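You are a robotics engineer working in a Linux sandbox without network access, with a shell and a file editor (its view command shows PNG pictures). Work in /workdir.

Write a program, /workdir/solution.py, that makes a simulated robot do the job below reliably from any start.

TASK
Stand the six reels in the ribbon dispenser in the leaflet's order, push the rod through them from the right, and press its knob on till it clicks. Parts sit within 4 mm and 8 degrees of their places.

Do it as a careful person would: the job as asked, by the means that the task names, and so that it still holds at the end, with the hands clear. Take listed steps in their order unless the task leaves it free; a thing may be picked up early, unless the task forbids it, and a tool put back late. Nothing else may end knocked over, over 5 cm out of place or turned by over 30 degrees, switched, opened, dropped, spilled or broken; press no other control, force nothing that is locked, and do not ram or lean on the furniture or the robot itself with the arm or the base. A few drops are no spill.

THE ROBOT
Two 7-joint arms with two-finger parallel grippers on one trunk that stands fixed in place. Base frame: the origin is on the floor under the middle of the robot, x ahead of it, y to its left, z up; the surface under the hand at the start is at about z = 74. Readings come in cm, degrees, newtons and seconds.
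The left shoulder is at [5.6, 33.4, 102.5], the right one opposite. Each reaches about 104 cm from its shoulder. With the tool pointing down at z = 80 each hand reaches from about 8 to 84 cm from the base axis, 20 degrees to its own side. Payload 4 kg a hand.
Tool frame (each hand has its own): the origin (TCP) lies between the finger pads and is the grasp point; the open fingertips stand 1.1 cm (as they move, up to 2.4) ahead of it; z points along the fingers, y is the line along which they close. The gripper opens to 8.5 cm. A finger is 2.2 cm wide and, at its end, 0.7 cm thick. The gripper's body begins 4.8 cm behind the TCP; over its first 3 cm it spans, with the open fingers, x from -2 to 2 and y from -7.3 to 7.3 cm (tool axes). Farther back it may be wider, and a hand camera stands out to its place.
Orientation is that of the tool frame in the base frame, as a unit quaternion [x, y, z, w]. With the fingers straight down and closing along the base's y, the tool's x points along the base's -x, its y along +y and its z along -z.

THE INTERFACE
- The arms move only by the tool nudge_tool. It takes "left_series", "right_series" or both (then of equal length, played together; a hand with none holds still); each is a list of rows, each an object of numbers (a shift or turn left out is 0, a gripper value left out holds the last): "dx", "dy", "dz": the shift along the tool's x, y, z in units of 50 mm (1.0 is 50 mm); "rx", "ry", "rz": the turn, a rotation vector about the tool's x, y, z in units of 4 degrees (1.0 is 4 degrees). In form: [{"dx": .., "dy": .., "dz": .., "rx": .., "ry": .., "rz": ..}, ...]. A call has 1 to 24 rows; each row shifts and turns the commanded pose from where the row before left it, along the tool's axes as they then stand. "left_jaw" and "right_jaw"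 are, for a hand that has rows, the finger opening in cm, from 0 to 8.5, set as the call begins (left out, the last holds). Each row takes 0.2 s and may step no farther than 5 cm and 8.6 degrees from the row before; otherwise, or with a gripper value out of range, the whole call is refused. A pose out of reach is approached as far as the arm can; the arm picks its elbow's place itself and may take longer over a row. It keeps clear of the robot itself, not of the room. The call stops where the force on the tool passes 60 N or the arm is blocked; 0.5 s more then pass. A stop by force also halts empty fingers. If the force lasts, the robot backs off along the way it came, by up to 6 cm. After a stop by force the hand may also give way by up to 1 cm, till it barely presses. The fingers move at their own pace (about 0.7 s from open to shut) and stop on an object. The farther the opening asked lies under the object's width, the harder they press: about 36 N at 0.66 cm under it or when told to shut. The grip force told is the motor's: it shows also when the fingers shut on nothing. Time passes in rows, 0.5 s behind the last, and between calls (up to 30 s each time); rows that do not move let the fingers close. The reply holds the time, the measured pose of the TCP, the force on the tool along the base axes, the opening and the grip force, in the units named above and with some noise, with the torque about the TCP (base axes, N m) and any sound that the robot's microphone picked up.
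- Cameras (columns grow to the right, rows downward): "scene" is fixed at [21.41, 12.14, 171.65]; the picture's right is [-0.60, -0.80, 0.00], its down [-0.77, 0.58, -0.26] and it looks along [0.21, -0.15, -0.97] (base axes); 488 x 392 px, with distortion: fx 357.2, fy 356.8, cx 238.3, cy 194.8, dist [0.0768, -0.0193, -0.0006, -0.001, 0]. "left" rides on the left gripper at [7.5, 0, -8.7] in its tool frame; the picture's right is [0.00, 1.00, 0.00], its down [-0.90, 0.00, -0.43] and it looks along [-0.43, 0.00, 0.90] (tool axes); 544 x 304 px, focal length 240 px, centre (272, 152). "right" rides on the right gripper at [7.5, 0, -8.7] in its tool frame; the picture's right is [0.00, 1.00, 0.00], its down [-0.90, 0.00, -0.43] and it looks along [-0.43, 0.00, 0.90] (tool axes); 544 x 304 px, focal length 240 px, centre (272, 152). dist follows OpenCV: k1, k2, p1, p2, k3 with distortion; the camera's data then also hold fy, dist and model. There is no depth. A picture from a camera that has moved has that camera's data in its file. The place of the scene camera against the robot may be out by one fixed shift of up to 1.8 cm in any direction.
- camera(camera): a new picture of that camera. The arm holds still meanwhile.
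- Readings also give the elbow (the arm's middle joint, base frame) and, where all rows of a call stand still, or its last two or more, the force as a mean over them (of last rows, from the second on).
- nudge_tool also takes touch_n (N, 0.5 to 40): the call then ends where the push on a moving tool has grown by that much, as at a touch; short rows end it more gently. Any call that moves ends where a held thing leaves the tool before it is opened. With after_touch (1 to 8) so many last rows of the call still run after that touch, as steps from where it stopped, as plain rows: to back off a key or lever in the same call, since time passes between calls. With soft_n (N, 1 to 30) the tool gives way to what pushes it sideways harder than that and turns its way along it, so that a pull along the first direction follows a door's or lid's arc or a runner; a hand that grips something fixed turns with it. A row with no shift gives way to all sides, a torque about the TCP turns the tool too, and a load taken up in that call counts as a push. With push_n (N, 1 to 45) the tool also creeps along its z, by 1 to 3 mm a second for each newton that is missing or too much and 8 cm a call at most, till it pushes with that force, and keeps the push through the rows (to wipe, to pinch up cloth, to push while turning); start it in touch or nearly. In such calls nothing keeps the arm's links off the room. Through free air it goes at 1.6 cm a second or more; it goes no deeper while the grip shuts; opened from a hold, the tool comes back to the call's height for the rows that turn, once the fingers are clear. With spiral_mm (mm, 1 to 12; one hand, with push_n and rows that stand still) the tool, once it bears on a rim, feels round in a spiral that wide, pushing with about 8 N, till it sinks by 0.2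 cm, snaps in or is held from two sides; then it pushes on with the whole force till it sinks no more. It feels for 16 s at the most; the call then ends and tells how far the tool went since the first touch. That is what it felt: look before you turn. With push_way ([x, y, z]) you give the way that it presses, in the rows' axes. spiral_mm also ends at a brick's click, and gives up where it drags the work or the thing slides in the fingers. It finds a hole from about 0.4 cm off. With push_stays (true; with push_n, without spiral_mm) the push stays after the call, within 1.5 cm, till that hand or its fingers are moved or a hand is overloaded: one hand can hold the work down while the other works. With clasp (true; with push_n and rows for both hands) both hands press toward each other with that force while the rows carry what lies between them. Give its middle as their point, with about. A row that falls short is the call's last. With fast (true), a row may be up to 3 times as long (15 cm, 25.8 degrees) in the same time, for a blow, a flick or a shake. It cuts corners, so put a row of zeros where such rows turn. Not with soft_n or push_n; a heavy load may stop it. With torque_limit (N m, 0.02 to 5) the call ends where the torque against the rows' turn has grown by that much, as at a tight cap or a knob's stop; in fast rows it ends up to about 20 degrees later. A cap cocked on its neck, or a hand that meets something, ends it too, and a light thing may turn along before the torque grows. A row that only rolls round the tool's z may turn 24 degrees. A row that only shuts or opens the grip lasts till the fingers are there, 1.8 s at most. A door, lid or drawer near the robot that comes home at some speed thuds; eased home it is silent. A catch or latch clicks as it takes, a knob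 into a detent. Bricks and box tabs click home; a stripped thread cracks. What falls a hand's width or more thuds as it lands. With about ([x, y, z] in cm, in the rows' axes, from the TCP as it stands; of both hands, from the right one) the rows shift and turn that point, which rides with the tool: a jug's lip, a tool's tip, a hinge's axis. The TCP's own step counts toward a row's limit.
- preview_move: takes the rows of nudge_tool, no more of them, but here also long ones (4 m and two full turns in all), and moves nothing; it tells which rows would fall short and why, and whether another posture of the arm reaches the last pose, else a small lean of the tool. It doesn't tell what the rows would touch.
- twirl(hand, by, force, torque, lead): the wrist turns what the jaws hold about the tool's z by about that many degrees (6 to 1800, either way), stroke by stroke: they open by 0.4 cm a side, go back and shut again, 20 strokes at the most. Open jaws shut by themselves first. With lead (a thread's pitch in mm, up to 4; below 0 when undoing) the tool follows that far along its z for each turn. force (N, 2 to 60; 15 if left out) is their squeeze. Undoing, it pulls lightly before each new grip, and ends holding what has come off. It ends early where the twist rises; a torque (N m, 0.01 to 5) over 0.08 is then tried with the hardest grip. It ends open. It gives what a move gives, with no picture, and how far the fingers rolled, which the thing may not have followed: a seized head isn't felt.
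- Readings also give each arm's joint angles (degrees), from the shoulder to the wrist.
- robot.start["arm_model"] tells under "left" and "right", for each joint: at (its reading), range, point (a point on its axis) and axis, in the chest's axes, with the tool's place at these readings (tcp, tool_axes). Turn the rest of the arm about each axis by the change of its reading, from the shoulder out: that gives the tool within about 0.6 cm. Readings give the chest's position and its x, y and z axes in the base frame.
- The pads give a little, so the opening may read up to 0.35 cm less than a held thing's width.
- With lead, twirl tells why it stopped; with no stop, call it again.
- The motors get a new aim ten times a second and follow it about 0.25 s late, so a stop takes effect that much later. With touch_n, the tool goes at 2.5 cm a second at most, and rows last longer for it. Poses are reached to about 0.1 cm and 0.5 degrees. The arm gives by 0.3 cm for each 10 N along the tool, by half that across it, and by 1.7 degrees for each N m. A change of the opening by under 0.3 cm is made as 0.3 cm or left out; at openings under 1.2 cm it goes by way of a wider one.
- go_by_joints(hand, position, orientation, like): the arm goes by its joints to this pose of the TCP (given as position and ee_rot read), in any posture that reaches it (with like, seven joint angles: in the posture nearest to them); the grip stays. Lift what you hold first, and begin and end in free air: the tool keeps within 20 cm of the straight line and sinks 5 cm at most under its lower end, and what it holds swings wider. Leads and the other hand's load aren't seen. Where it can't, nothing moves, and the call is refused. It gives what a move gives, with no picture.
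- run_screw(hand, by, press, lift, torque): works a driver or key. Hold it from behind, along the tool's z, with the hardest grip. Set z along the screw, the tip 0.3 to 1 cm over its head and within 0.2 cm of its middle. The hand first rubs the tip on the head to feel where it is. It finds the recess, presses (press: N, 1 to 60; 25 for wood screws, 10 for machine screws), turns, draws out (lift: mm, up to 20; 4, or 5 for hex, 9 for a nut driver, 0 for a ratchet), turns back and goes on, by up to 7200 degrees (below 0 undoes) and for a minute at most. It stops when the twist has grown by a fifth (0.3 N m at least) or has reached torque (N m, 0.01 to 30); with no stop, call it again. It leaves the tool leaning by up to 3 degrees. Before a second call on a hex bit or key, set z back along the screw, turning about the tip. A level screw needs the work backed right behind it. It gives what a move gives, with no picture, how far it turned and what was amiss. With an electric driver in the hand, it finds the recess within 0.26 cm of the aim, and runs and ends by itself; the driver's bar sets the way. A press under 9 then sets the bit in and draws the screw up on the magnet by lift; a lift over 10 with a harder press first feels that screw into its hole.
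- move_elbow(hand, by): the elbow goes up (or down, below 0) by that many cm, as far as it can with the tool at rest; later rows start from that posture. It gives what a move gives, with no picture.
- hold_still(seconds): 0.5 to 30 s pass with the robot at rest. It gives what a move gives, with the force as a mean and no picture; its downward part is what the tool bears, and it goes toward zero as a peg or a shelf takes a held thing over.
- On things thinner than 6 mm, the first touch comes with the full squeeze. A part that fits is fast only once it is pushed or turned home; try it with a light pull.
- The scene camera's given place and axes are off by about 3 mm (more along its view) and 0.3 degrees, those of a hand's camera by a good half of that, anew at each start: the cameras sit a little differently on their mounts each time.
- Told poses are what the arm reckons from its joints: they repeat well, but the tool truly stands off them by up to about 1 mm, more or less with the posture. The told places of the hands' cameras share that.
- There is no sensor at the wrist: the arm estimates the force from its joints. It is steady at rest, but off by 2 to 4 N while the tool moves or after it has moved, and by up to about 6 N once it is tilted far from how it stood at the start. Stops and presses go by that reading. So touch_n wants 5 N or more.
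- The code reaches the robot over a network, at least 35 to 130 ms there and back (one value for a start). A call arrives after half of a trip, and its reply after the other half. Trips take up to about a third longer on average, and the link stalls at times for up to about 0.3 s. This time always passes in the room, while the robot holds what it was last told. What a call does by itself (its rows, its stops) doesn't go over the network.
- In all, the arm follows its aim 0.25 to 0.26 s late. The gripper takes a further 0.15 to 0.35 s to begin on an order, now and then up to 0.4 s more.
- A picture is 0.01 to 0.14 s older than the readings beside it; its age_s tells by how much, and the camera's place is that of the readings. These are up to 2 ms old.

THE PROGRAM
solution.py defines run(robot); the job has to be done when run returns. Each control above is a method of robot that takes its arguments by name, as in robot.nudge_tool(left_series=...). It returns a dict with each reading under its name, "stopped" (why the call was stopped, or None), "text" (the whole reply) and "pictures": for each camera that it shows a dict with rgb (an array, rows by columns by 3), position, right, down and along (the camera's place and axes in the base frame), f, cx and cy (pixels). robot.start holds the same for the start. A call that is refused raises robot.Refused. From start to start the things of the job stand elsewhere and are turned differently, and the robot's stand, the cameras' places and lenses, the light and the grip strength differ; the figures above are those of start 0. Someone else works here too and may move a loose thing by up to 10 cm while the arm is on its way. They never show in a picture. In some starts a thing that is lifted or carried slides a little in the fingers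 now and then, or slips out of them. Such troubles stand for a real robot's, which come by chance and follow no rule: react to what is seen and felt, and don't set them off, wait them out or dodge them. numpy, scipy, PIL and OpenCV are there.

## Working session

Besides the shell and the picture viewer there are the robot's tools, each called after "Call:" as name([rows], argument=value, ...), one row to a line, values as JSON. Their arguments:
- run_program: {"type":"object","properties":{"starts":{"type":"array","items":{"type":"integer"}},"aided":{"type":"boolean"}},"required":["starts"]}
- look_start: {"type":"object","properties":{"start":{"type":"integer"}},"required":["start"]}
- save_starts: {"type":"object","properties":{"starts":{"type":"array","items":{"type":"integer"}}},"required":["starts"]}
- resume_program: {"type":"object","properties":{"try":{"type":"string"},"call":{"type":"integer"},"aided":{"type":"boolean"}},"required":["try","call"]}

Start 0 reads:
time: 0.0
left_position: [44.45, 31.31, 107.69]
left_ee_rot: [0.001, 1.0, 0.0, 0.001]
left_force: [0.0, 0.0, 0.0]
left_ft_torque: [0.0, 0.0, 0.0]
left_opening: 8.53
left_grasp_force: 0.1
left_joint angles: [-49.4, 32.1, -85.9, 87.9, 32.0, 89.6, 144.0]
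left_elbow: [19.29, 50.28, 138.51]
right_position: [43.03, -16.2, 105.41]
right_ee_rot: [-0.001, 1.0, -0.001, 0.001]
right_force: [0.0, 0.0, 0.0]
right_ft_torque: [0.0, 0.0, 0.0]
right_opening: 8.53
right_grasp_force: 0.0
right_joint angles: [-7.5, 18.7, -43.8, 88.0, 13.2, 78.5, 142.7]
right_elbow: [18.9, -35.41, 142.49]
chest position: [0.01, -0.0, 102.48]
chest axes: [[1.0, 0.0, 0.0], [0.0, 1.0, 0.0], [0.0, 0.0, 1.0]]
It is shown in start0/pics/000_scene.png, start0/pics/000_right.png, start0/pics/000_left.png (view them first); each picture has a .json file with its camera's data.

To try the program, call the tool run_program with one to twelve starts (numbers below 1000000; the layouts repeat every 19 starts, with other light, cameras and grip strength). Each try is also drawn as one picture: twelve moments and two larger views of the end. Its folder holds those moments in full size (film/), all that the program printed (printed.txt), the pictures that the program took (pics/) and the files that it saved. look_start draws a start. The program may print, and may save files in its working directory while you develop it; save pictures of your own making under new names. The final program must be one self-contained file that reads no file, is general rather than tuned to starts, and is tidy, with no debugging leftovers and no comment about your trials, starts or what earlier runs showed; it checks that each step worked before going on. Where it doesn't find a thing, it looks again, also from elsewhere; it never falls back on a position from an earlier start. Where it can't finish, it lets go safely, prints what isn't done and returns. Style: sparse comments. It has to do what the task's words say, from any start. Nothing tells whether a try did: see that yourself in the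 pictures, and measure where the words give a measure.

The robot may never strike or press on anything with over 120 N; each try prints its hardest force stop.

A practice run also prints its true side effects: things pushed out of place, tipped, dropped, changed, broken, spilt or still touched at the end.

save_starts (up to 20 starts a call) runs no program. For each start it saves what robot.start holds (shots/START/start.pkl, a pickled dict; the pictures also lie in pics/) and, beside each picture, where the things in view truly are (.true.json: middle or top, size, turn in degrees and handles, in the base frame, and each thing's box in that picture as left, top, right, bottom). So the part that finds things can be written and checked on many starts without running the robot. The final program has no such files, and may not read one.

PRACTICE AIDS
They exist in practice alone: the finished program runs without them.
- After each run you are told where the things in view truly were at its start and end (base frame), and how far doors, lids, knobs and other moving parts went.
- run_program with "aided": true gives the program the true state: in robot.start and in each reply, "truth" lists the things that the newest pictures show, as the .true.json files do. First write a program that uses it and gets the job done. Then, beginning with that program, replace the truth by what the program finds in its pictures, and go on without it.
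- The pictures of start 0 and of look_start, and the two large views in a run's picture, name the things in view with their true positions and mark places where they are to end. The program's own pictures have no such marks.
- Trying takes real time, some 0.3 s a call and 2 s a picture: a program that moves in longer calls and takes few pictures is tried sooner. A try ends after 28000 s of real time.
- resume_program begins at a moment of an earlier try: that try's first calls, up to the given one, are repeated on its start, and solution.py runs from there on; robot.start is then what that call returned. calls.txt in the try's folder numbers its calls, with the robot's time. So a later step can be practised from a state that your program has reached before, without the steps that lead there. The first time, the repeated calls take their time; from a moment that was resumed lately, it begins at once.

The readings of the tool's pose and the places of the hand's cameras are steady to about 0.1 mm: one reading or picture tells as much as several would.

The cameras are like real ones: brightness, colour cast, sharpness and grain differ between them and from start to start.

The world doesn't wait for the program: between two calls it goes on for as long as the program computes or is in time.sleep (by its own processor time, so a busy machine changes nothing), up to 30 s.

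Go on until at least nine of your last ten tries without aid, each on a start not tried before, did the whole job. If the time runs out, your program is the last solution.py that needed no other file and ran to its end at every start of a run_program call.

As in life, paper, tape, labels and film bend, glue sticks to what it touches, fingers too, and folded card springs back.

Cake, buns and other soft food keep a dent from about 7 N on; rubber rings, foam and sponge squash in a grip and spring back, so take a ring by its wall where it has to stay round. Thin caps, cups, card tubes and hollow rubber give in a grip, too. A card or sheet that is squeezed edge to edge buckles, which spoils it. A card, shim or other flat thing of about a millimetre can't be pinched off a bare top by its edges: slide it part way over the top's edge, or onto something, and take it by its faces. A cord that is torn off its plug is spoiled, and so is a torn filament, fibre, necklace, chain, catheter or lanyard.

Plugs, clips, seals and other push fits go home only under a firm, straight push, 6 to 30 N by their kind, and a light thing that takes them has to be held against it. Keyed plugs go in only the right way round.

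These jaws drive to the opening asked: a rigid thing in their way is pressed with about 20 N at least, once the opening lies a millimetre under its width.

```bash
cd /workdir; ls -laR . | head -50; cat start0/pics/*.json; nproc; free -g; python3 -c "import numpy, scipy, cv2, PIL; print(numpy.__version__, scipy.__version__, cv2.__version__)"
```

```text
.:
total 16
drwxr-xr-x  4 agent agent 4096 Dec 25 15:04 .
drwxr-xr-x 22 root  root  4096 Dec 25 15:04 ..
drwxr-xr-x  2 agent agent 4096 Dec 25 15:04 pics
drwxr-xr-x  3 agent agent 4096 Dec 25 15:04 start0

./pics:
total 8
drwxr-xr-x 2 agent agent 4096 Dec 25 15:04 .
drwxr-xr-x 4 agent agent 4096 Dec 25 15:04 ..

./start0:
total 12
drwxr-xr-x 3 agent agent 4096 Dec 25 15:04 .
drwxr-xr-x 4 agent agent 4096 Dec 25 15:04 ..
drwxr-xr-x 2 agent agent 4096 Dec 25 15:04 pics

./start0/pics:
total 752
drwxr-xr-x 2 agent agent   4096 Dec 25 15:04 .
drwxr-xr-x 3 agent agent   4096 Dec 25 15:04 ..
-rw-r--r-- 1 agent agent    195 Jan  1  1970 000_left.json
-rw-r--r-- 1 agent agent 201916 Jan  1  1970 000_left.png
-rw-r--r-- 1 agent agent    192 Jan  1  1970 000_right.json
-rw-r--r-- 1 agent agent 242371 Jan  1  1970 000_right.png
-rw-r--r-- 1 agent agent    276 Jan  1  1970 000_scene.json
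-rw-r--r-- 1 agent agent 298826 Jan  1  1970 000_scene.png
{"position": [36.93, 31.32, 116.45], "right": [0.0009, 1.0, -0.0008], "down": [0.9024, -0.0005, 0.4309], "along": [0.4309, -0.0011, -0.9024], "f": 239.6, "cx": 272.0, "cy": 152.0, "age_s": 0.035}{"position": [35.5, -16.27, 113.99], "right": [-0.0023, 1.0, -0.0006], "down": [0.9024, 0.0023, 0.431], "along": [0.431, 0.0004, -0.9024], "f": 239.6, "cx": 272.0, "cy": 152.0, "age_s": 0.025}{"position": [21.41, 12.14, 171.65], "right": [-0.5978, -0.8016, 0.0], "down": [-0.7746, 0.5777, -0.2573], "along": [0.2063, -0.1538, -0.9663], "f": 357.2, "cx": 238.3, "cy": 194.8, "fy": 356.8, "dist": [0.0768, -0.0193, -0.0006, -0.001, 0], "model": "radial", "age_s": 0.017}2
               total        used        free      shared  buff/cache   available
Mem:               3           0           3           0           0           3
Swap:              0           0           0
2.3.5 1.16.1 4.12.0
```

View /workdir/start0/pics/000_scene.png

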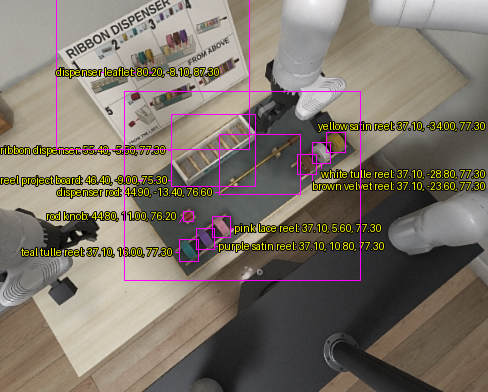

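View /workdir/start0/pics/000_right.png

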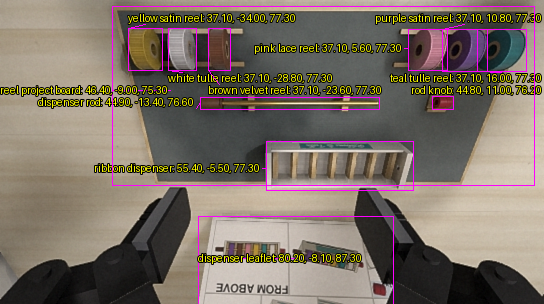

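View /workdir/start0/pics/000_left.png

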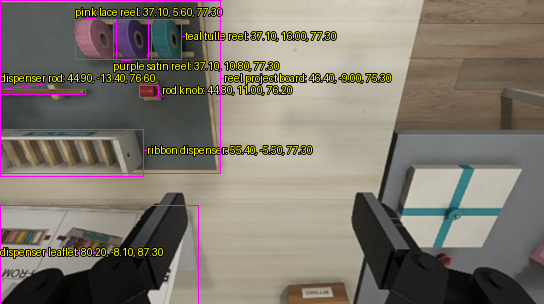

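Call:
save_starts(starts=[0,1,2,3,4,5,6,7,8,9,10,11,12,13,14,15,16,17,18])

```text
shots/0: start.pkl, pics/000_scene.true.json, pics/000_right.true.json, pics/000_left.true.json
shots/1: start.pkl, pics/000_scene.true.json, pics/000_right.true.json, pics/000_left.true.json
shots/2: start.pkl, pics/000_scene.true.json, pics/000_right.true.json, pics/000_left.true.json
shots/3: start.pkl, pics/000_scene.true.json, pics/000_right.true.json, pics/000_left.true.json
shots/4: start.pkl, pics/000_scene.true.json, pics/000_right.true.json, pics/000_left.true.json
shots/5: start.pkl, pics/000_scene.true.json, pics/000_right.true.json, pics/000_left.true.json
shots/6: start.pkl, pics/000_scene.true.json, pics/000_right.true.json, pics/000_left.true.json
shots/7: start.pkl, pics/000_scene.true.json, pics/000_right.true.json, pics/000_left.true.json
shots/8: start.pkl, pics/000_scene.true.json, pics/000_right.true.json, pics/000_left.true.json
shots/9: start.pkl, pics/000_scene.true.json, pics/000_right.true.json, pics/000_left.true.json
shots/10: start.pkl, pics/000_scene.true.json, pics/000_right.true.json, pics/000_left.true.json
shots/11: start.pkl, pics/000_scene.true.json, pics/000_right.true.json, pics/000_left.true.json
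shots/12: start.pkl, pics/000_scene.true.json, pics/000_right.true.json, pics/000_left.true.json
shots/13: start.pkl, pics/000_scene.true.json, pics/000_right.true.json, pics/000_left.true.json
shots/14: start.pkl, pics/000_scene.true.json, pics/000_right.true.json, pics/000_left.true.json
shots/15: start.pkl, pics/000_scene.true.json, pics/000_right.true.json, pics/000_left.true.json
shots/16: start.pkl, pics/000_scene.true.json, pics/000_right.true.json, pics/000_left.true.json
shots/17: start.pkl, pics/000_scene.true.json, pics/000_right.true.json, pics/000_left.true.json
shots/18: start.pkl, pics/000_scene.true.json, pics/000_right.true.json, pics/000_left.true.json
```

```bash
cd /workdir; ls shots/0 shots/0/pics; cat shots/0/pics/000_scene.true.json; echo; python3 -c "
import pickle
s=pickle.load(open('shots/0/start.pkl','rb'))
for k,v in s.items():
    if k=='pictures':
        for c,p in v.items(): print(c,{a:(b if a!='rgb' else b.shape) for a,b in p.items()})
    else: print(k,':',v)
"
```

```text
shots/0:
pics
start.pkl

shots/0/pics:
000_left.json
000_left.png
000_left.true.json
000_right.json
000_right.png
000_right.true.json
000_scene.json
000_scene.png
000_scene.true.json
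{"time_s": 0.0, "things": [{"name": "ribbon dispenser", "centre": [55.4, -5.5, 77.3], "size": [23.4, 6.8, 5.5], "yaw": -90.0, "tilt": 0, "foot_top_z": [74.6, 80.1], "box": [171, 114, 255, 186]}, {"name": "white tulle reel", "centre": [37.1, -28.8, 77.3], "size": [5.4, 5.4, 2.0], "yaw": 0.0, "tilt": 90, "foot_top_z": [74.5, 80.1], "box": [312, 142, 330, 163]}, {"name": "teal tulle reel", "centre": [37.1, 16.0, 77.3], "size": [5.4, 5.4, 2.0], "yaw": 0.0, "tilt": 90, "foot_top_z": [74.5, 80.1], "box": [179, 239, 198, 261]}, {"name": "yellow satin reel", "centre": [37.1, -34.0, 77.3], "size": [5.4, 5.4, 2.0], "yaw": 0.0, "tilt": 90, "foot_top_z": [74.5, 80.1], "box": [326, 132, 345, 152]}, {"name": "pink lace reel", "centre": [37.1, 5.6, 77.3], "size": [5.4, 5.4, 2.0], "yaw": 0.0, "tilt": 90, "foot_top_z": [74.5, 80.1], "box": [212, 216, 230, 237]}, {"name": "brown velvet reel", "centre": [37.1, -23.6, 77.3], "size": [5.4, 5.4, 2.0], "yaw": 0.0, "tilt": 90, "foot_top_z": [74.5, 80.1], "box": [297, 154, 316, 174]}, {"name": "purple satin reel", "centre": [37.1, 10.8, 77.3], "size": [5.4, 5.4, 2.0], "yaw": 0.0, "tilt": 90, "foot_top_z": [74.5, 80.1], "box": [196, 228, 214, 249]}, {"name": "dispenser rod", "centre": [44.9, -13.4, 76.6], "size": [2.0, 2.0, 28.0], "yaw": -180.0, "tilt": 90, "foot_top_z": [75.4, 77.8], "box": [219, 134, 300, 194]}, {"name": "rod knob", "centre": [44.8, 11.0, 76.2], "size": [2.0, 2.0, 2.2], "yaw": 160.0, "tilt": 93, "foot_top_z": [75.0, 77.4], "box": [183, 211, 193, 221]}, {"name": "reel project board", "centre": [46.4, -9.0, 75.3], "size": [60.0, 30.0, 2.6], "yaw": -90.0, "tilt": 0, "foot_top_z": [74.0, 76.6], "box": [124, 91, 360, 280]}, {"name": "dispenser leaflet", "centre": [80.2, -8.1, 87.3], "size": [42.0, 19.3, 26.5], "yaw": -92.0, "tilt":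 0, "foot_top_z": [74.0, 100.5], "box": [56, -9, 249, 149]}]}
stopped : None
text : time: 0.0
left_position: [44.45, 31.31, 107.69]
left_ee_rot: [0.001, 1.0, 0.0, 0.001]
left_force: [0.0, 0.0, 0.0]
left_ft_torque: [0.0, 0.0, 0.0]
left_opening: 8.53
left_grasp_force: 0.1
left_joint angles: [-49.4, 32.1, -85.9, 87.9, 32.0, 89.6, 144.0]
left_elbow: [19.29, 50.28, 138.51]
right_position: [43.03, -16.2, 105.41]
right_ee_rot: [-0.001, 1.0, -0.001, 0.001]
right_force: [0.0, 0.0, 0.0]
right_ft_torque: [0.0, 0.0, 0.0]
right_opening: 8.53
right_grasp_force: 0.0
right_joint angles: [-7.5, 18.7, -43.8, 88.0, 13.2, 78.5, 142.7]
right_elbow: [18.9, -35.41, 142.49]
chest position: [0.01, -0.0, 102.48]
chest axes: [[1.0, 0.0, 0.0], [0.0, 1.0, 0.0], [0.0, 0.0, 1.0]]
time : 0.0
left_position : [44.45, 31.31, 107.69]
left_ee_rot : [0.001, 1.0, 0.0, 0.001]
left_force : [0.0, 0.0, 0.0]
left_ft_torque : [0.0, 0.0, 0.0]
left_opening : 8.53
left_grasp_force : 0.1
left_joint angles : [-49.4, 32.1, -85.9, 87.9, 32.0, 89.6, 144.0]
left_elbow : [19.29, 50.28, 138.51]
right_position : [43.03, -16.2, 105.41]
right_ee_rot : [-0.001, 1.0, -0.001, 0.001]
right_force : [0.0, 0.0, 0.0]
right_ft_torque : [0.0, 0.0, 0.0]
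right_opening : 8.53
right_grasp_force : 0.0
right_joint angles : [-7.5, 18.7, -43.8, 88.0, 13.2, 78.5, 142.7]
right_elbow : [18.9, -35.41, 142.49]
chest position : [0.01, -0.0, 102.48]
chest axes : [[1.0, 0.0, 0.0], [0.0, 1.0, 0.0], [0.0, 0.0, 1.0]]
scene {'position': array([ 21.41,  12.14, 171.65]), 'right': array([-0.5978, -0.8016,  0.    ]), 'down': array([-0.7746,  0.5777, -0.2573]), 'along': array([ 0.2063, -0.1538, -0.9663]), 'f': 357.2, 'cx': 238.3, 'cy': 194.8, 'fy': 356.8, 'dist': array([ 0.0768, -0.0193, -0.0006, -0.001 ,  0.    ]), 'model': 'radial', 'age_s': 0.017, 'rgb': (392, 488, 3)}
right {'position': array([ 35.5 , -16.27, 113.99]), 'right': array([-2.3e-03,  1.0e+00, -6.0e-04]), 'down': array([0.9024, 0.0023, 0.431 ]), 'along': array([ 4.310e-01,  4.000e-04, -9.024e-01]), 'f': 239.6, 'cx': 272.0, 'cy': 152.0, 'age_s': 0.025, 'rgb': (304, 544, 3)}
left {'position': array([ 36.93,  31.32, 116.45]), 'right': array([ 9.e-04,  1.e+00, -8.e-04]), 'down': array([ 9.024e-01, -5.000e-04,  4.309e-01]), 'along': array([ 0.4309, -0.0011, -0.9024]), 'f': 239.6, 'cx': 272.0, 'cy': 152.0, 'age_s': 0.035, 'rgb': (304, 544, 3)}
arm_model : {'left': {'at': [-49.41, 32.05, -85.95, 87.87, 31.96, 89.58, 144.03], 'range': [[-175.0, 175.0], [-126.0, 126.0], [-175.0, 175.0], [2.0, 145.0], [-175.0, 175.0], [-117.0, 117.0], [-175.0, 175.0]], 'point': [[6.0, 33.0, -12.84], [5.59, 33.35, 0.0], [12.37, 42.24, 17.83], [19.32, 50.28, 36.0], [35.86, 37.59, 36.21], [44.42, 31.34, 36.15], [44.42, 31.31, 19.4]], 'axis': [[0.0, 0.0, -1.0], [-0.7594, 0.6506, 0.0], [0.3453, 0.403, 0.8476], [0.4964, 0.688, -0.5294], [0.8087, -0.5881, -0.006], [0.5881, 0.8088, -0.0001], [0.001, -0.0008, -1.0]], 'slides': [False, False, False, False, False, False, False], 'tcp': [44.44, 31.3, 5.2], 'tool_axes':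 [[-1.0, 0.0009, -0.001], [0.0009, 1.0, -0.0008], [0.001, -0.0008, -1.0]]}, 'right': {'at': [-7.46, 18.72, -43.76, 88.02, 13.17, 78.52, 142.71], 'range': [[-175.0, 175.0], [-126.0, 126.0], [-175.0, 175.0], [2.0, 145.0], [-175.0, 175.0], [-117.0, 117.0], [-175.0, 175.0]], 'point': [[6.0, -33.0, -12.84], [5.93, -33.53, 0.0], [12.54, -35.04, 19.93], [18.88, -35.41, 39.99], [34.76, -22.49, 35.99], [43.0, -16.18, 33.88], [43.0, -16.18, 17.13]], 'axis': [[0.0, 0.0, 1.0], [0.1299, 0.9915, 0.0], [-0.3182, 0.0417, -0.9471], [-0.5557, 0.8012, 0.222], [-0.7786, -0.5951, 0.1989], [-0.6075, 0.7943, -0.0014], [-0.001, 0.001, 1.0]], 'slides': [False, False, False, False, False, False, False], 'tcp': [43.02, -16.19, 2.93], 'tool_axes': [[-1.0, -0.0021, -0.001], [-0.0021, 1.0, -0.001], [0.001, -0.001, -1.0]]}}
```

```bash
cd /workdir; cat > mont.py <<'E'
import sys, numpy as np, cv2, pickle
def mont(ims, cols, scale=1):
    h=max(i.shape[0] for i in ims); w=max(i.shape[1] for i in ims)
    rows=(len(ims)+cols-1)//cols
    o=np.zeros((rows*h,cols*w,3),np.uint8)
    for k,i in enumerate(ims):
        o[k//cols*h:k//cols*h+i.shape[0],k%cols*w:k%cols*w+i.shape[1]]=i
    return cv2.resize(o,None,fx=scale,fy=scale,interpolation=cv2.INTER_CUBIC)
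E
python3 -c "
from mont import *
import json
ims=[cv2.imread(f'shots/{i}/pics/000_scene.png') for i in range(19)]
cv2.imwrite('pics/m1.png',mont(ims[:9],3))
cv2.imwrite('pics/m2.png',mont(ims[9:],4))
for i in range(19):
    s=pickle.load(open(f'shots/{i}/start.pkl','rb'))
    print(i,s['left_position'],s['right_position'],s['left_ee_rot'],s['right_ee_rot'],s['chest position'],s['pictures']['scene']['position'], s['pictures']['right']['f'],s['pictures']['left']['f'])
    T={}
    for c in ['scene','left','right']:
        for t in json.load(open(f'shots/{i}/pics/000_{c}.true.json'))['things']: T[t['name']]=t
    for t in T.values(): print('    ',t['name'],t['centre'],t['size'],t['yaw'],t['tilt'],t['foot_top_z'])
" > /tmp/o.txt; head -90 /tmp/o.txt
```

```text
0 [44.45, 31.31, 107.69] [43.03, -16.2, 105.41] [0.001, 1.0, 0.0, 0.001] [-0.001, 1.0, -0.001, 0.001] [0.01, -0.0, 102.48] [ 21.41  12.14 171.65] 239.6 239.6
     ribbon dispenser [55.4, -5.5, 77.3] [23.4, 6.8, 5.5] -90.0 0 [74.6, 80.1]
     white tulle reel [37.1, -28.8, 77.3] [5.4, 5.4, 2.0] 0.0 90 [74.5, 80.1]
     teal tulle reel [37.1, 16.0, 77.3] [5.4, 5.4, 2.0] 0.0 90 [74.5, 80.1]
     yellow satin reel [37.1, -34.0, 77.3] [5.4, 5.4, 2.0] 0.0 90 [74.5, 80.1]
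     pink lace reel [37.1, 5.6, 77.3] [5.4, 5.4, 2.0] 0.0 90 [74.5, 80.1]
     brown velvet reel [37.1, -23.6, 77.3] [5.4, 5.4, 2.0] 0.0 90 [74.5, 80.1]
     purple satin reel [37.1, 10.8, 77.3] [5.4, 5.4, 2.0] 0.0 90 [74.5, 80.1]
     dispenser rod [44.9, -13.4, 76.6] [2.0, 2.0, 28.0] -180.0 90 [75.4, 77.8]
     rod knob [44.8, 11.0, 76.2] [2.0, 2.0, 2.2] 160.0 93 [75.0, 77.4]
     reel project board [46.4, -9.0, 75.3] [60.0, 30.0, 2.6] -90.0 0 [74.0, 76.6]
     dispenser leaflet [80.2, -8.1, 87.3] [42.0, 19.3, 26.5] -92.0 0 [74.0, 100.5]
1 [45.63, 29.54, 109.06] [45.37, -7.56, 102.89] [0.0, 1.0, 0.0, 0.0] [0.0, 1.0, 0.0, 0.0] [0.01, -0.02, 102.48] [ 23.22   9.56 175.21] 239.6 239.6
     ribbon dispenser [51.8, -5.6, 77.3] [23.4, 6.8, 5.5] 88.0 0 [74.6, 80.1]
     white tulle reel [32.1, -27.3, 77.3] [5.4, 5.4, 2.0] 2.0 90 [74.5, 80.1]
     teal tulle reel [30.9, 17.5, 77.3] [5.4, 5.4, 2.0] 2.0 90 [74.5, 80.1]
     yellow satin reel [32.2, -32.5, 77.3] [5.4, 5.4, 2.0] 2.0 90 [74.5, 80.1]
     pink lace reel [31.1, 7.1, 77.3] [5.4, 5.4, 2.0] 2.0 90 [74.5, 80.1]
     brown velvet reel [31.9, -22.1, 77.3] [5.4, 5.4, 2.0] 2.0 90 [74.5, 80.1]
     purple satin reel [31.0, 12.3, 77.3] [5.4, 5.4, 2.0] 2.0 90 [74.5, 80.1]
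     dispenser rod [39.4, -11.7, 76.6] [2.0, 2.0, 28.0] -178.0 90 [75.4, 77.8]
     rod knob [38.7, 12.8, 76.2] [2.0, 2.0, 2.2] 161.0 93 [75.0, 77.4]
     reel project board [40.9, -7.2, 75.3] [60.0, 30.0, 2.6] -88.0 0 [74.0, 76.6]
     dispenser leaflet [74.3, 3.0, 87.3] [42.0, 19.3, 26.5] -96.0 0 [74.0, 100.5]
2 [49.35, 22.79, 105.23] [52.05, -15.57, 102.31] [0.0, 1.0, 0.0, 0.0] [-0.001, 1.0, 0.002, 0.0] [-0.01, -0.0, 102.48] [ 12.52  -7.06 170.35] 239.6 239.6
     ribbon dispenser [49.3, -11.3, 77.3] [23.4, 6.8, 5.5] 90.0 0 [74.6, 80.1]
     white tulle reel [34.3, -32.0, 77.3] [5.4, 5.4, 2.0] -1.0 90 [74.5, 80.1]
     teal tulle reel [35.2, 12.8, 77.3] [5.4, 5.4, 2.0] -1.0 90 [74.5, 80.1]
     yellow satin reel [34.3, -37.2, 77.3] [5.4, 5.4, 2.0] -1.0 90 [74.5, 80.1]
     pink lace reel [35.0, 2.4, 77.3] [5.4, 5.4, 2.0] -1.0 90 [74.5, 80.1]
     brown velvet reel [34.4, -26.8, 77.3] [5.4, 5.4, 2.0] -1.0 90 [74.5, 80.1]
     purple satin reel [35.1, 7.6, 77.3] [5.4, 5.4, 2.0] -1.0 90 [74.5, 80.1]
     dispenser rod [42.4, -16.7, 76.6] [2.0, 2.0, 28.0] 179.0 90 [75.4, 77.8]
     rod knob [42.8, 7.7, 76.2] [2.0, 2.0, 2.2] 159.0 93 [75.0, 77.4]
     dispenser leaflet [72.8, -13.1, 87.3] [42.0, 19.3, 26.5] -90.0 0 [74.0, 100.5]
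     reel project board [44.1, -12.4, 75.3] [60.0, 30.0, 2.6] -91.0 0 [74.0, 76.6]
3 [40.84, 21.03, 108.76] [44.95, -9.62, 107.31] [0.0, 1.0, 0.0, 0.0] [-0.001, 1.0, 0.0, 0.0] [0.0, 0.01, 102.48] [ 12.19   5.04 175.19] 239.6 239.6
     ribbon dispenser [46.7, -5.3, 77.3] [23.4, 6.8, 5.5] 75.0 0 [74.6, 80.1]
     white tulle reel [27.0, -29.3, 77.3] [5.4, 5.4, 2.0] -1.0 90 [74.5, 80.1]
     teal tulle reel [27.7, 15.5, 77.3] [5.4, 5.4, 2.0] -1.0 90 [74.5, 80.1]
     yellow satin reel [27.0, -34.5, 77.3] [5.4, 5.4, 2.0] -1.0 90 [74.5, 80.1]
     pink lace reel [27.5, 5.1, 77.3] [5.4, 5.4, 2.0] -1.0 90 [74.5, 80.1]
     brown velvet reel [27.1, -24.1, 77.3] [5.4, 5.4, 2.0] -1.0 90 [74.5, 80.1]
     purple satin reel [27.6, 10.3, 77.3] [5.4, 5.4, 2.0] -1.0 90 [74.5, 80.1]
     dispenser rod [35.0, -14.0, 76.6] [2.0, 2.0, 28.0] 179.0 90 [75.4, 77.8]
     rod knob [35.3, 10.5, 76.2] [2.0, 2.0, 2.2] 159.0 93 [75.0, 77.4]
     reel project board [36.7, -9.6, 75.3] [60.0, 30.0, 2.6] -91.0 0 [74.0, 76.6]
     dispenser leaflet [67.8, -19.9, 87.3] [42.0, 19.3, 26.5] -93.0 0 [74.0, 100.5]
4 [44.93, 9.73, 104.5] [46.14, -28.73, 108.83] [-0.001, 1.0, -0.001, 0.0] [0.0, 1.0, 0.0, 0.0] [-0.0, 0.01, 102.49] [  1.02  -3.01 147.11] 239.6 239.6
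     ribbon dispenser [48.4, -22.6, 77.3] [23.4, 6.8, 5.5] -90.0 0 [74.6, 80.1]
     white tulle reel [28.2, -35.4, 77.3] [5.4, 5.4, 2.0] -2.0 90 [74.5, 80.1]
     teal tulle reel [30.1, 9.4, 77.3] [5.4, 5.4, 2.0] -2.0 90 [74.5, 80.1]
     yellow satin reel [28.0, -40.6, 77.3] [5.4, 5.4, 2.0] -2.0 90 [74.5, 80.1]
     pink lace reel [29.7, -1.0, 77.3] [5.4, 5.4, 2.0] -2.0 90 [74.5, 80.1]
     brown velvet reel [28.5, -30.2, 77.3] [5.4, 5.4, 2.0] -2.0 90 [74.5, 80.1]
     purple satin reel [29.9, 4.2, 77.3] [5.4, 5.4, 2.0] -2.0 90 [74.5, 80.1]
     dispenser rod [36.7, -20.3, 76.6] [2.0, 2.0, 28.0] 178.0 90 [75.4, 77.8]
     rod knob [37.6, 4.1, 76.2] [2.0, 2.0, 2.2] 157.0 93 [75.0, 77.4]
     dispenser leaflet [67.4, -25.7, 87.3] [42.0, 19.3, 26.5] -89.0 0 [74.0, 100.5]
     reel project board [38.4, -16.0, 75.3] [60.0, 30.0, 2.6] -92.0 0 [74.0, 76.6]
5 [51.11, 42.03, 102.71] [37.41, -3.97, 110.65] [0.0, 1.0, 0.001, 0.001] [-0.001, 1.0, 0.0, 0.0] [-0.0, -0.0, 102.49] [ 13.97   6.01 175.65] 239.6 239.6
     ribbon dispenser [48.7, 6.2, 77.3] [23.4, 6.8, 5.5] 94.0 0 [74.6, 80.1]
     white tulle reel [28.7, -24.1, 77.3] [5.4, 5.4, 2.0] -2.0 90 [74.5, 80.1]
     teal tulle reel [30.0, 20.7, 77.3] [5.4, 5.4, 2.0] -2.0 90 [74.5, 80.1]
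     yellow satin reel [28.6, -29.3, 77.3] [5.4, 5.4, 2.0] -2.0 90 [74.5, 80.1]
     pink lace reel [29.7, 10.3, 77.3] [5.4, 5.4, 2.0] -2.0 90 [74.5, 80.1]
     brown velvet reel [28.8, -18.9, 77.3] [5.4, 5.4, 2.0] -2.0 90 [74.5, 80.1]
     purple satin reel [29.8, 15.5, 77.3] [5.4, 5.4, 2.0] -2.0 90 [74.5, 80.1]
     dispenser rod [36.9, -8.9, 76.6] [2.0, 2.0, 28.0] 178.0 90 [75.4, 77.8]
     rod knob [37.5, 15.5, 76.2] [2.0, 2.0, 2.2] 158.0 93 [75.0, 77.4]
     reel project board [38.6, -4.6, 75.3] [60.0, 30.0, 2.6] -92.0 0 [74.0, 76.6]
     dispenser leaflet [70.2, -8.8, 87.3] [42.0, 19.3, 26.5] -101.0 0 [74.0, 100.5]
6 [42.95, 33.45, 108.41] [53.69, -8.33, 100.37] [0.0, 1.0, -0.001, 0.0] [0.0, 1.0, 0.0, 0.0] [0.01, -0.01, 102.48] [  8.19  37.63 159.79] 239.6 239.6
     ribbon dispenser [56.2, -6.8, 77.3] [23.4, 6.8, 5.5] 78.0 0 [74.6, 80.1]
     white tulle reel [39.8, -24.0, 77.3] [5.4, 5.4, 2.0] 0.0 90 [74.5, 80.1]
     teal tulle reel [39.4, 20.8, 77.3] [5.4, 5.4, 2.0] 0.0 90 [74.5, 80.1]
     yellow satin reel [39.8, -29.2, 77.3] [5.4, 5.4, 2.0] 0.0 90 [74.5, 80.1]
     pink lace reel [39.5, 10.4, 77.3] [5.4, 5.4, 2.0] 0.0 90 [74.5, 80.1]
     brown velvet reel [39.7, -18.8, 77.3] [5.4, 5.4, 2.0] 0.0 90 [74.5, 80.1]
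     purple satin reel [39.4, 15.6, 77.3] [5.4, 5.4, 2.0] 0.0 90 [74.5, 80.1]
     dispenser rod [47.4, -8.5, 76.6] [2.0, 2.0, 28.0] -180.0 90 [75.4, 77.8]
     rod knob [47.2, 15.9, 76.2] [2.0, 2.0, 2.2] 160.0 93 [75.0, 77.4]
     reel project board [49.0, -4.1, 75.3] [60.0, 30.0, 2.6] -90.0 0 [74.0, 76.6]
     dispenser leaflet [81.3, -3.6, 87.3] [42.0, 19.3, 26.5] -78.0 0 [74.0, 100.5]
7 [51.66, 16.93, 100.27] [48.35, -24.79, 103.58] [-0.001, 1.0, 0.001, 0.0] [-0.001, 1.0, 0.0, 0.001] [0.0, 0.02, 102.46] [ 45.    14.08 165.86] 239.6 239.6
     ribbon dispenser [75.5, -11.7, 77.3] [23.4, 6.8, 5.5] -99.0 0 [74.6, 80.1]
     white tulle reel [56.6, -37.2, 77.3] [5.4, 5.4, 2.0] 1.0 90 [74.5, 80.1]
     teal tulle reel [56.2, 7.6, 77.3] [5.4, 5.4, 2.0] 1.0 90 [74.5, 80.1]
     yellow satin reel [56.7, -42.4, 77.3] [5.4, 5.4, 2.0] 1.0 90 [74.5, 80.1]
     pink lace reel [56.3, -2.8, 77.3] [5.4, 5.4, 2.0] 1.0 90 [74.5, 80.1]
```

View /workdir/pics/m1.png

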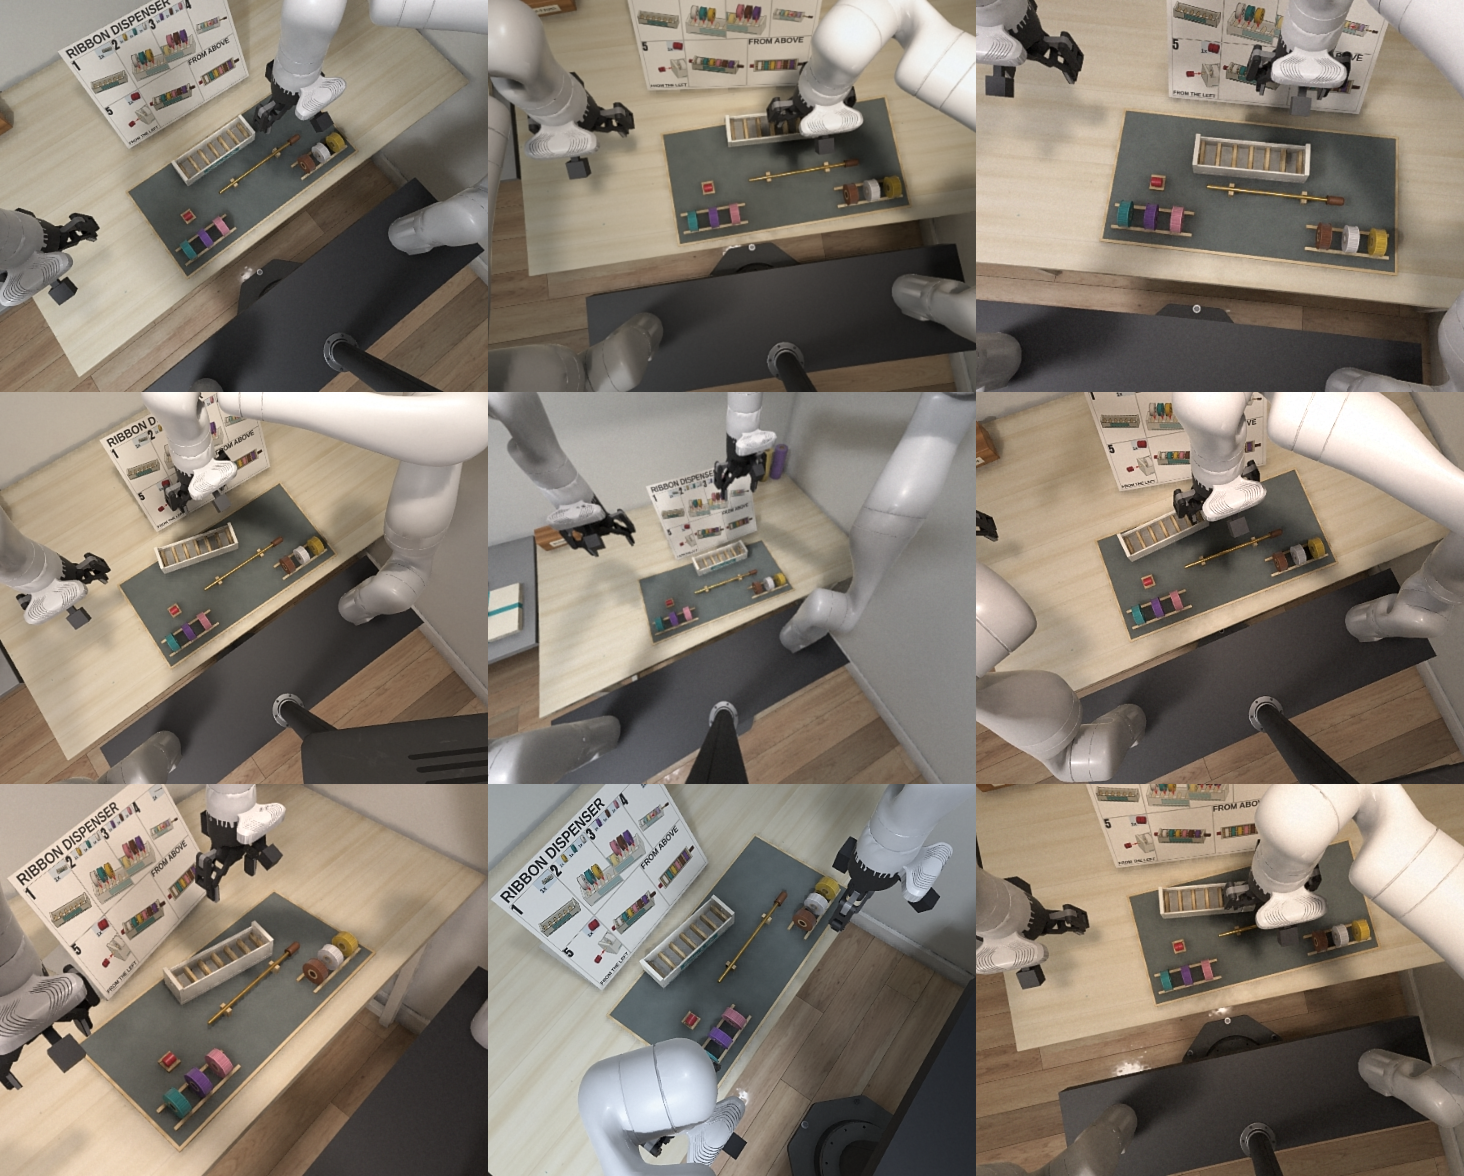

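View /workdir/pics/m2.png

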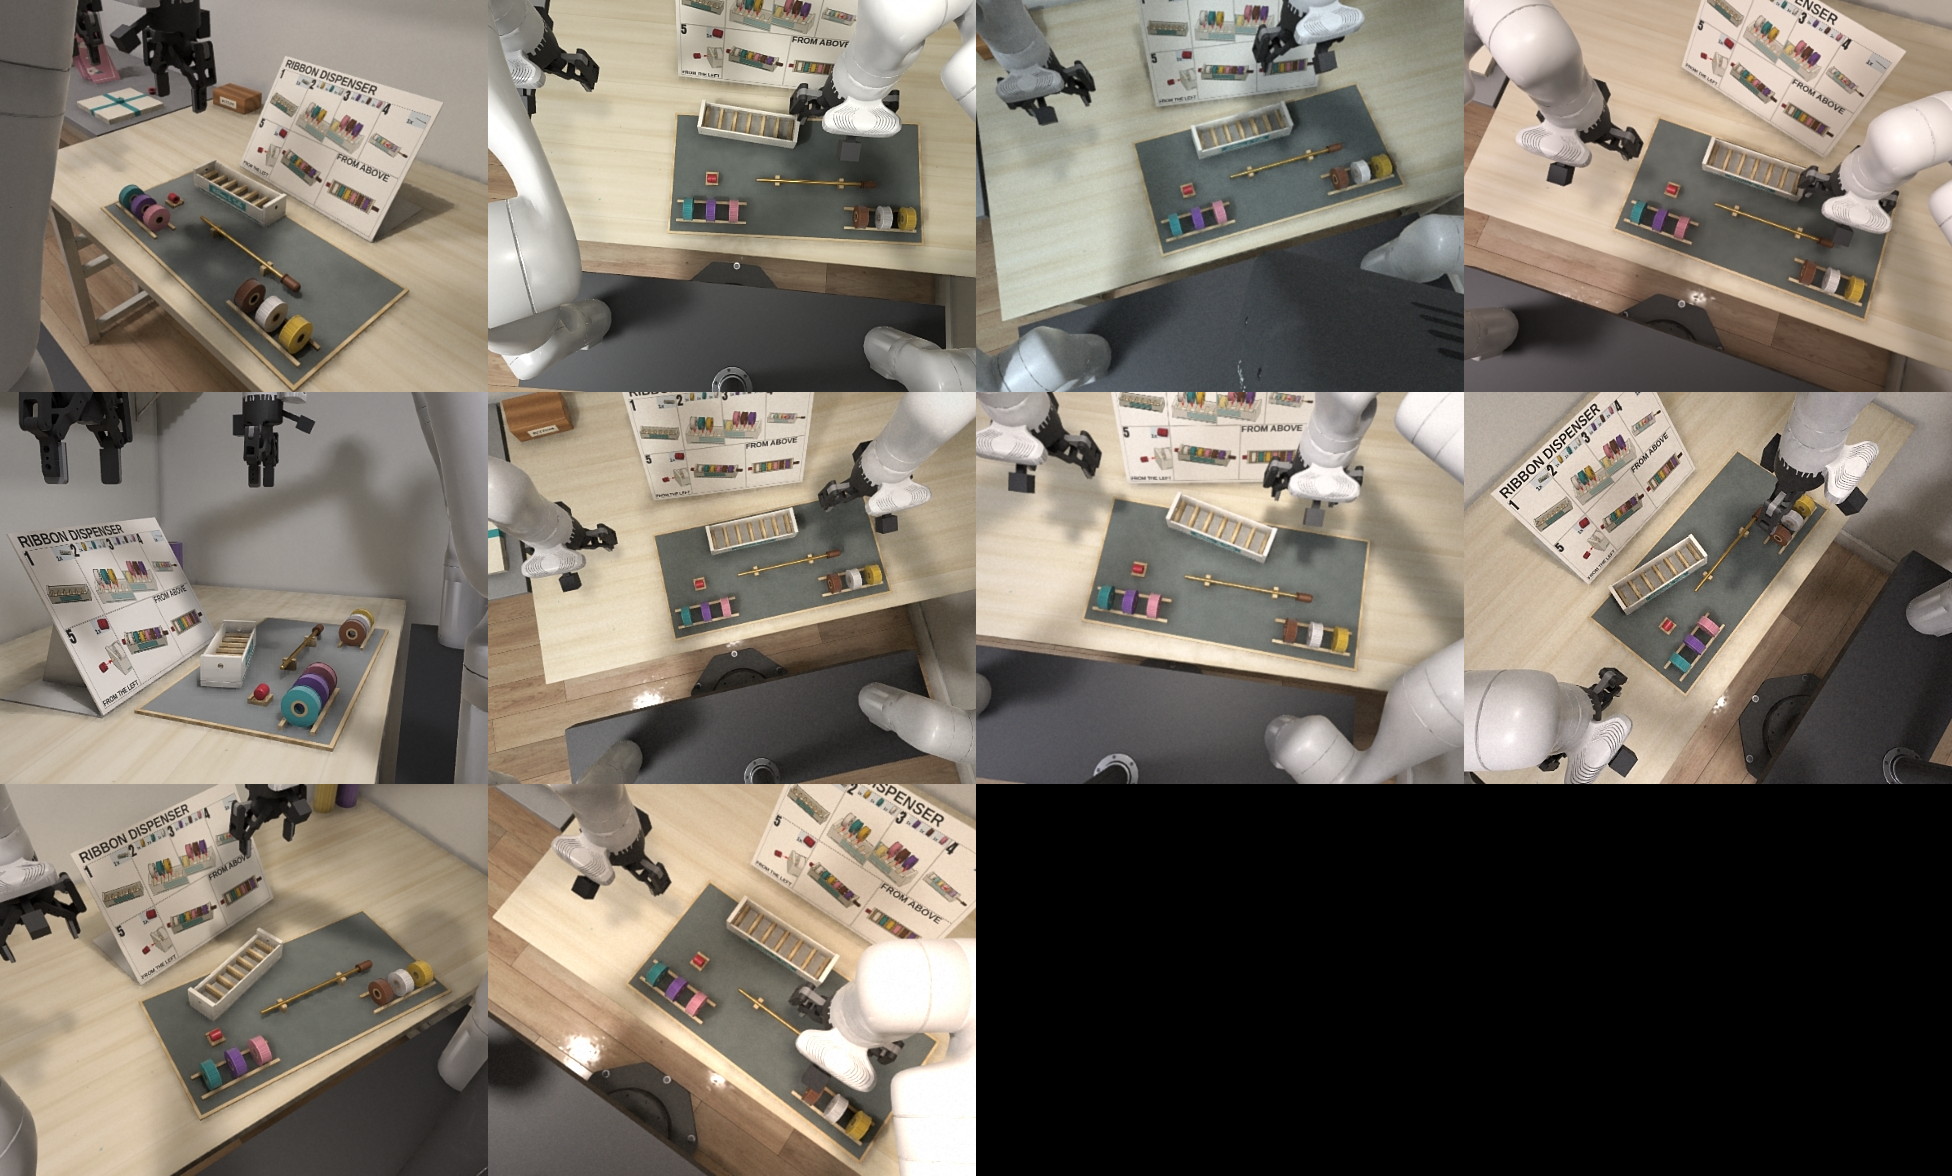

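```bash
cd /workdir; python3 -c "
import json,pickle,numpy as np
for i in range(19):
    T={}
    for c in ['scene','left','right']:
        for t in json.load(open(f'shots/{i}/pics/000_{c}.true.json'))['things']: T[t['name']]=t
    b=T['reel project board']
    d=np.array(T['teal tulle reel']['centre'])-np.array(T['yellow satin reel']['centre'])
    a=np.arctan2(d[1],d[0])-np.pi/2
    R=np.array([[np.cos(a),np.sin(a)],[-np.sin(a),np.cos(a)]])
    rel=lambda n: (R@(np.array(T[n]['centre'][:2])-b['centre'][:2])).round(1)
    print(i,'board',b['centre'],round(np.degrees(a),1),'disp',T['ribbon dispenser']['centre'][:2],rel('ribbon dispenser'),T['ribbon dispenser']['yaw'],'leaf',rel('dispenser leaflet'),T['dispenser leaflet']['yaw'],'rod',rel('dispenser rod'),'knob',rel('rod knob'),[n for n in T if not any(k in n for k in ['reel','dispenser','knob'])])
    if i<3: print([(n,rel(n)) for n in T if 'reel' in n])
"
python3 -c "
from mont import *
ims=[cv2.imread(f'shots/{i}/pics/000_right.png') for i in range(12)]
cv2.imwrite('pics/m1.png',mont(ims,3))
ims=[cv2.imread(f'shots/{i}/pics/000_scene.png') for i in [9,13]]
cv2.imwrite('pics/m2.png',mont(ims,2,2))
"
```

```text
0 board [46.4, -9.0, 75.3] 0.0 disp [55.4, -5.5] [9.  3.5] -90.0 leaf [33.8  0.9] -92.0 rod [-1.5 -4.4] knob [-1.6 20. ] []
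[('white tulle reel', array([ -9.3, -19.8])), ('teal tulle reel', array([-9.3, 25. ])), ('yellow satin reel', array([ -9.3, -25. ])), ('pink lace reel', array([-9.3, 14.6])), ('brown velvet reel', array([ -9.3, -14.6])), ('purple satin reel', array([-9.3, 19.8])), ('reel project board', array([0., 0.]))]
1 board [40.9, -7.2, 75.3] 1.5 disp [51.8, -5.6] [10.9  1.3] 88.0 leaf [33.7  9.3] -96.0 rod [-1.6 -4.5] knob [-1.7 20.1] []
[('white tulle reel', array([ -9.3, -19.9])), ('teal tulle reel', array([-9.4, 25. ])), ('yellow satin reel', array([ -9.4, -25.1])), ('pink lace reel', array([-9.4, 14.5])), ('brown velvet reel', array([ -9.4, -14.7])), ('purple satin reel', array([-9.4, 19.8])), ('reel project board', array([0., 0.]))]
2 board [44.1, -12.4, 75.3] -1.0 disp [49.3, -11.3] [5.2 1.2] 90.0 leaf [28.7 -0.2] -90.0 rod [-1.6 -4.3] knob [-1.7 20.1] []
[('white tulle reel', array([ -9.4, -19.8])), ('teal tulle reel', array([-9.4, 25. ])), ('yellow satin reel', array([ -9.4, -25. ])), ('pink lace reel', array([-9.4, 14.6])), ('brown velvet reel', array([ -9.4, -14.6])), ('purple satin reel', array([-9.4, 19.8])), ('reel project board', array([0., 0.]))]
3 board [36.7, -9.6, 75.3] -0.8 disp [46.7, -5.3] [9.9 4.4] 75.0 leaf [31.2 -9.9] -93.0 rod [-1.6 -4.4] knob [-1.7 20.1] []
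4 board [38.4, -16.0, 75.3] -2.4 disp [48.4, -22.6] [10.3 -6.2] -90.0 leaf [29.4 -8.5] -89.0 rod [-1.5 -4.4] knob [-1.6 20. ] []
5 board [38.6, -4.6, 75.3] -1.6 disp [48.7, 6.2] [ 9.8 11.1] 94.0 leaf [31.7 -3.3] -101.0 rod [-1.6 -4.3] knob [-1.7 20.1] []
6 board [49.0, -4.1, 75.3] 0.5 disp [56.2, -6.8] [ 7.2 -2.8] 78.0 leaf [32.3  0.2] -78.0 rod [-1.6 -4.4] knob [-1.6 20. ] []Traceback (most recent call last):
  File "<string>", line 12, in <module>
    print(i,'board',b['centre'],round(np.degrees(a),1),'disp',T['ribbon dispenser']['centre'][:2],rel('ribbon dispenser'),T['ribbon dispenser']['yaw'],'leaf',rel('dispenser leaflet'),T['dispenser leaflet']['yaw'],'rod',rel('dispenser rod'),'knob',rel('rod knob'),[n for n in T if not any(k in n for k in ['reel','dispenser','knob'])])
                                                                                                                                                              ~~~^^^^^^^^^^^^^^^^^^^^^
  File "<string>", line 11, in <lambda>
    rel=lambda n: (R@(np.array(T[n]['centre'][:2])-b['centre'][:2])).round(1)
                               ~^^^
KeyError: 'dispenser leaflet'
```

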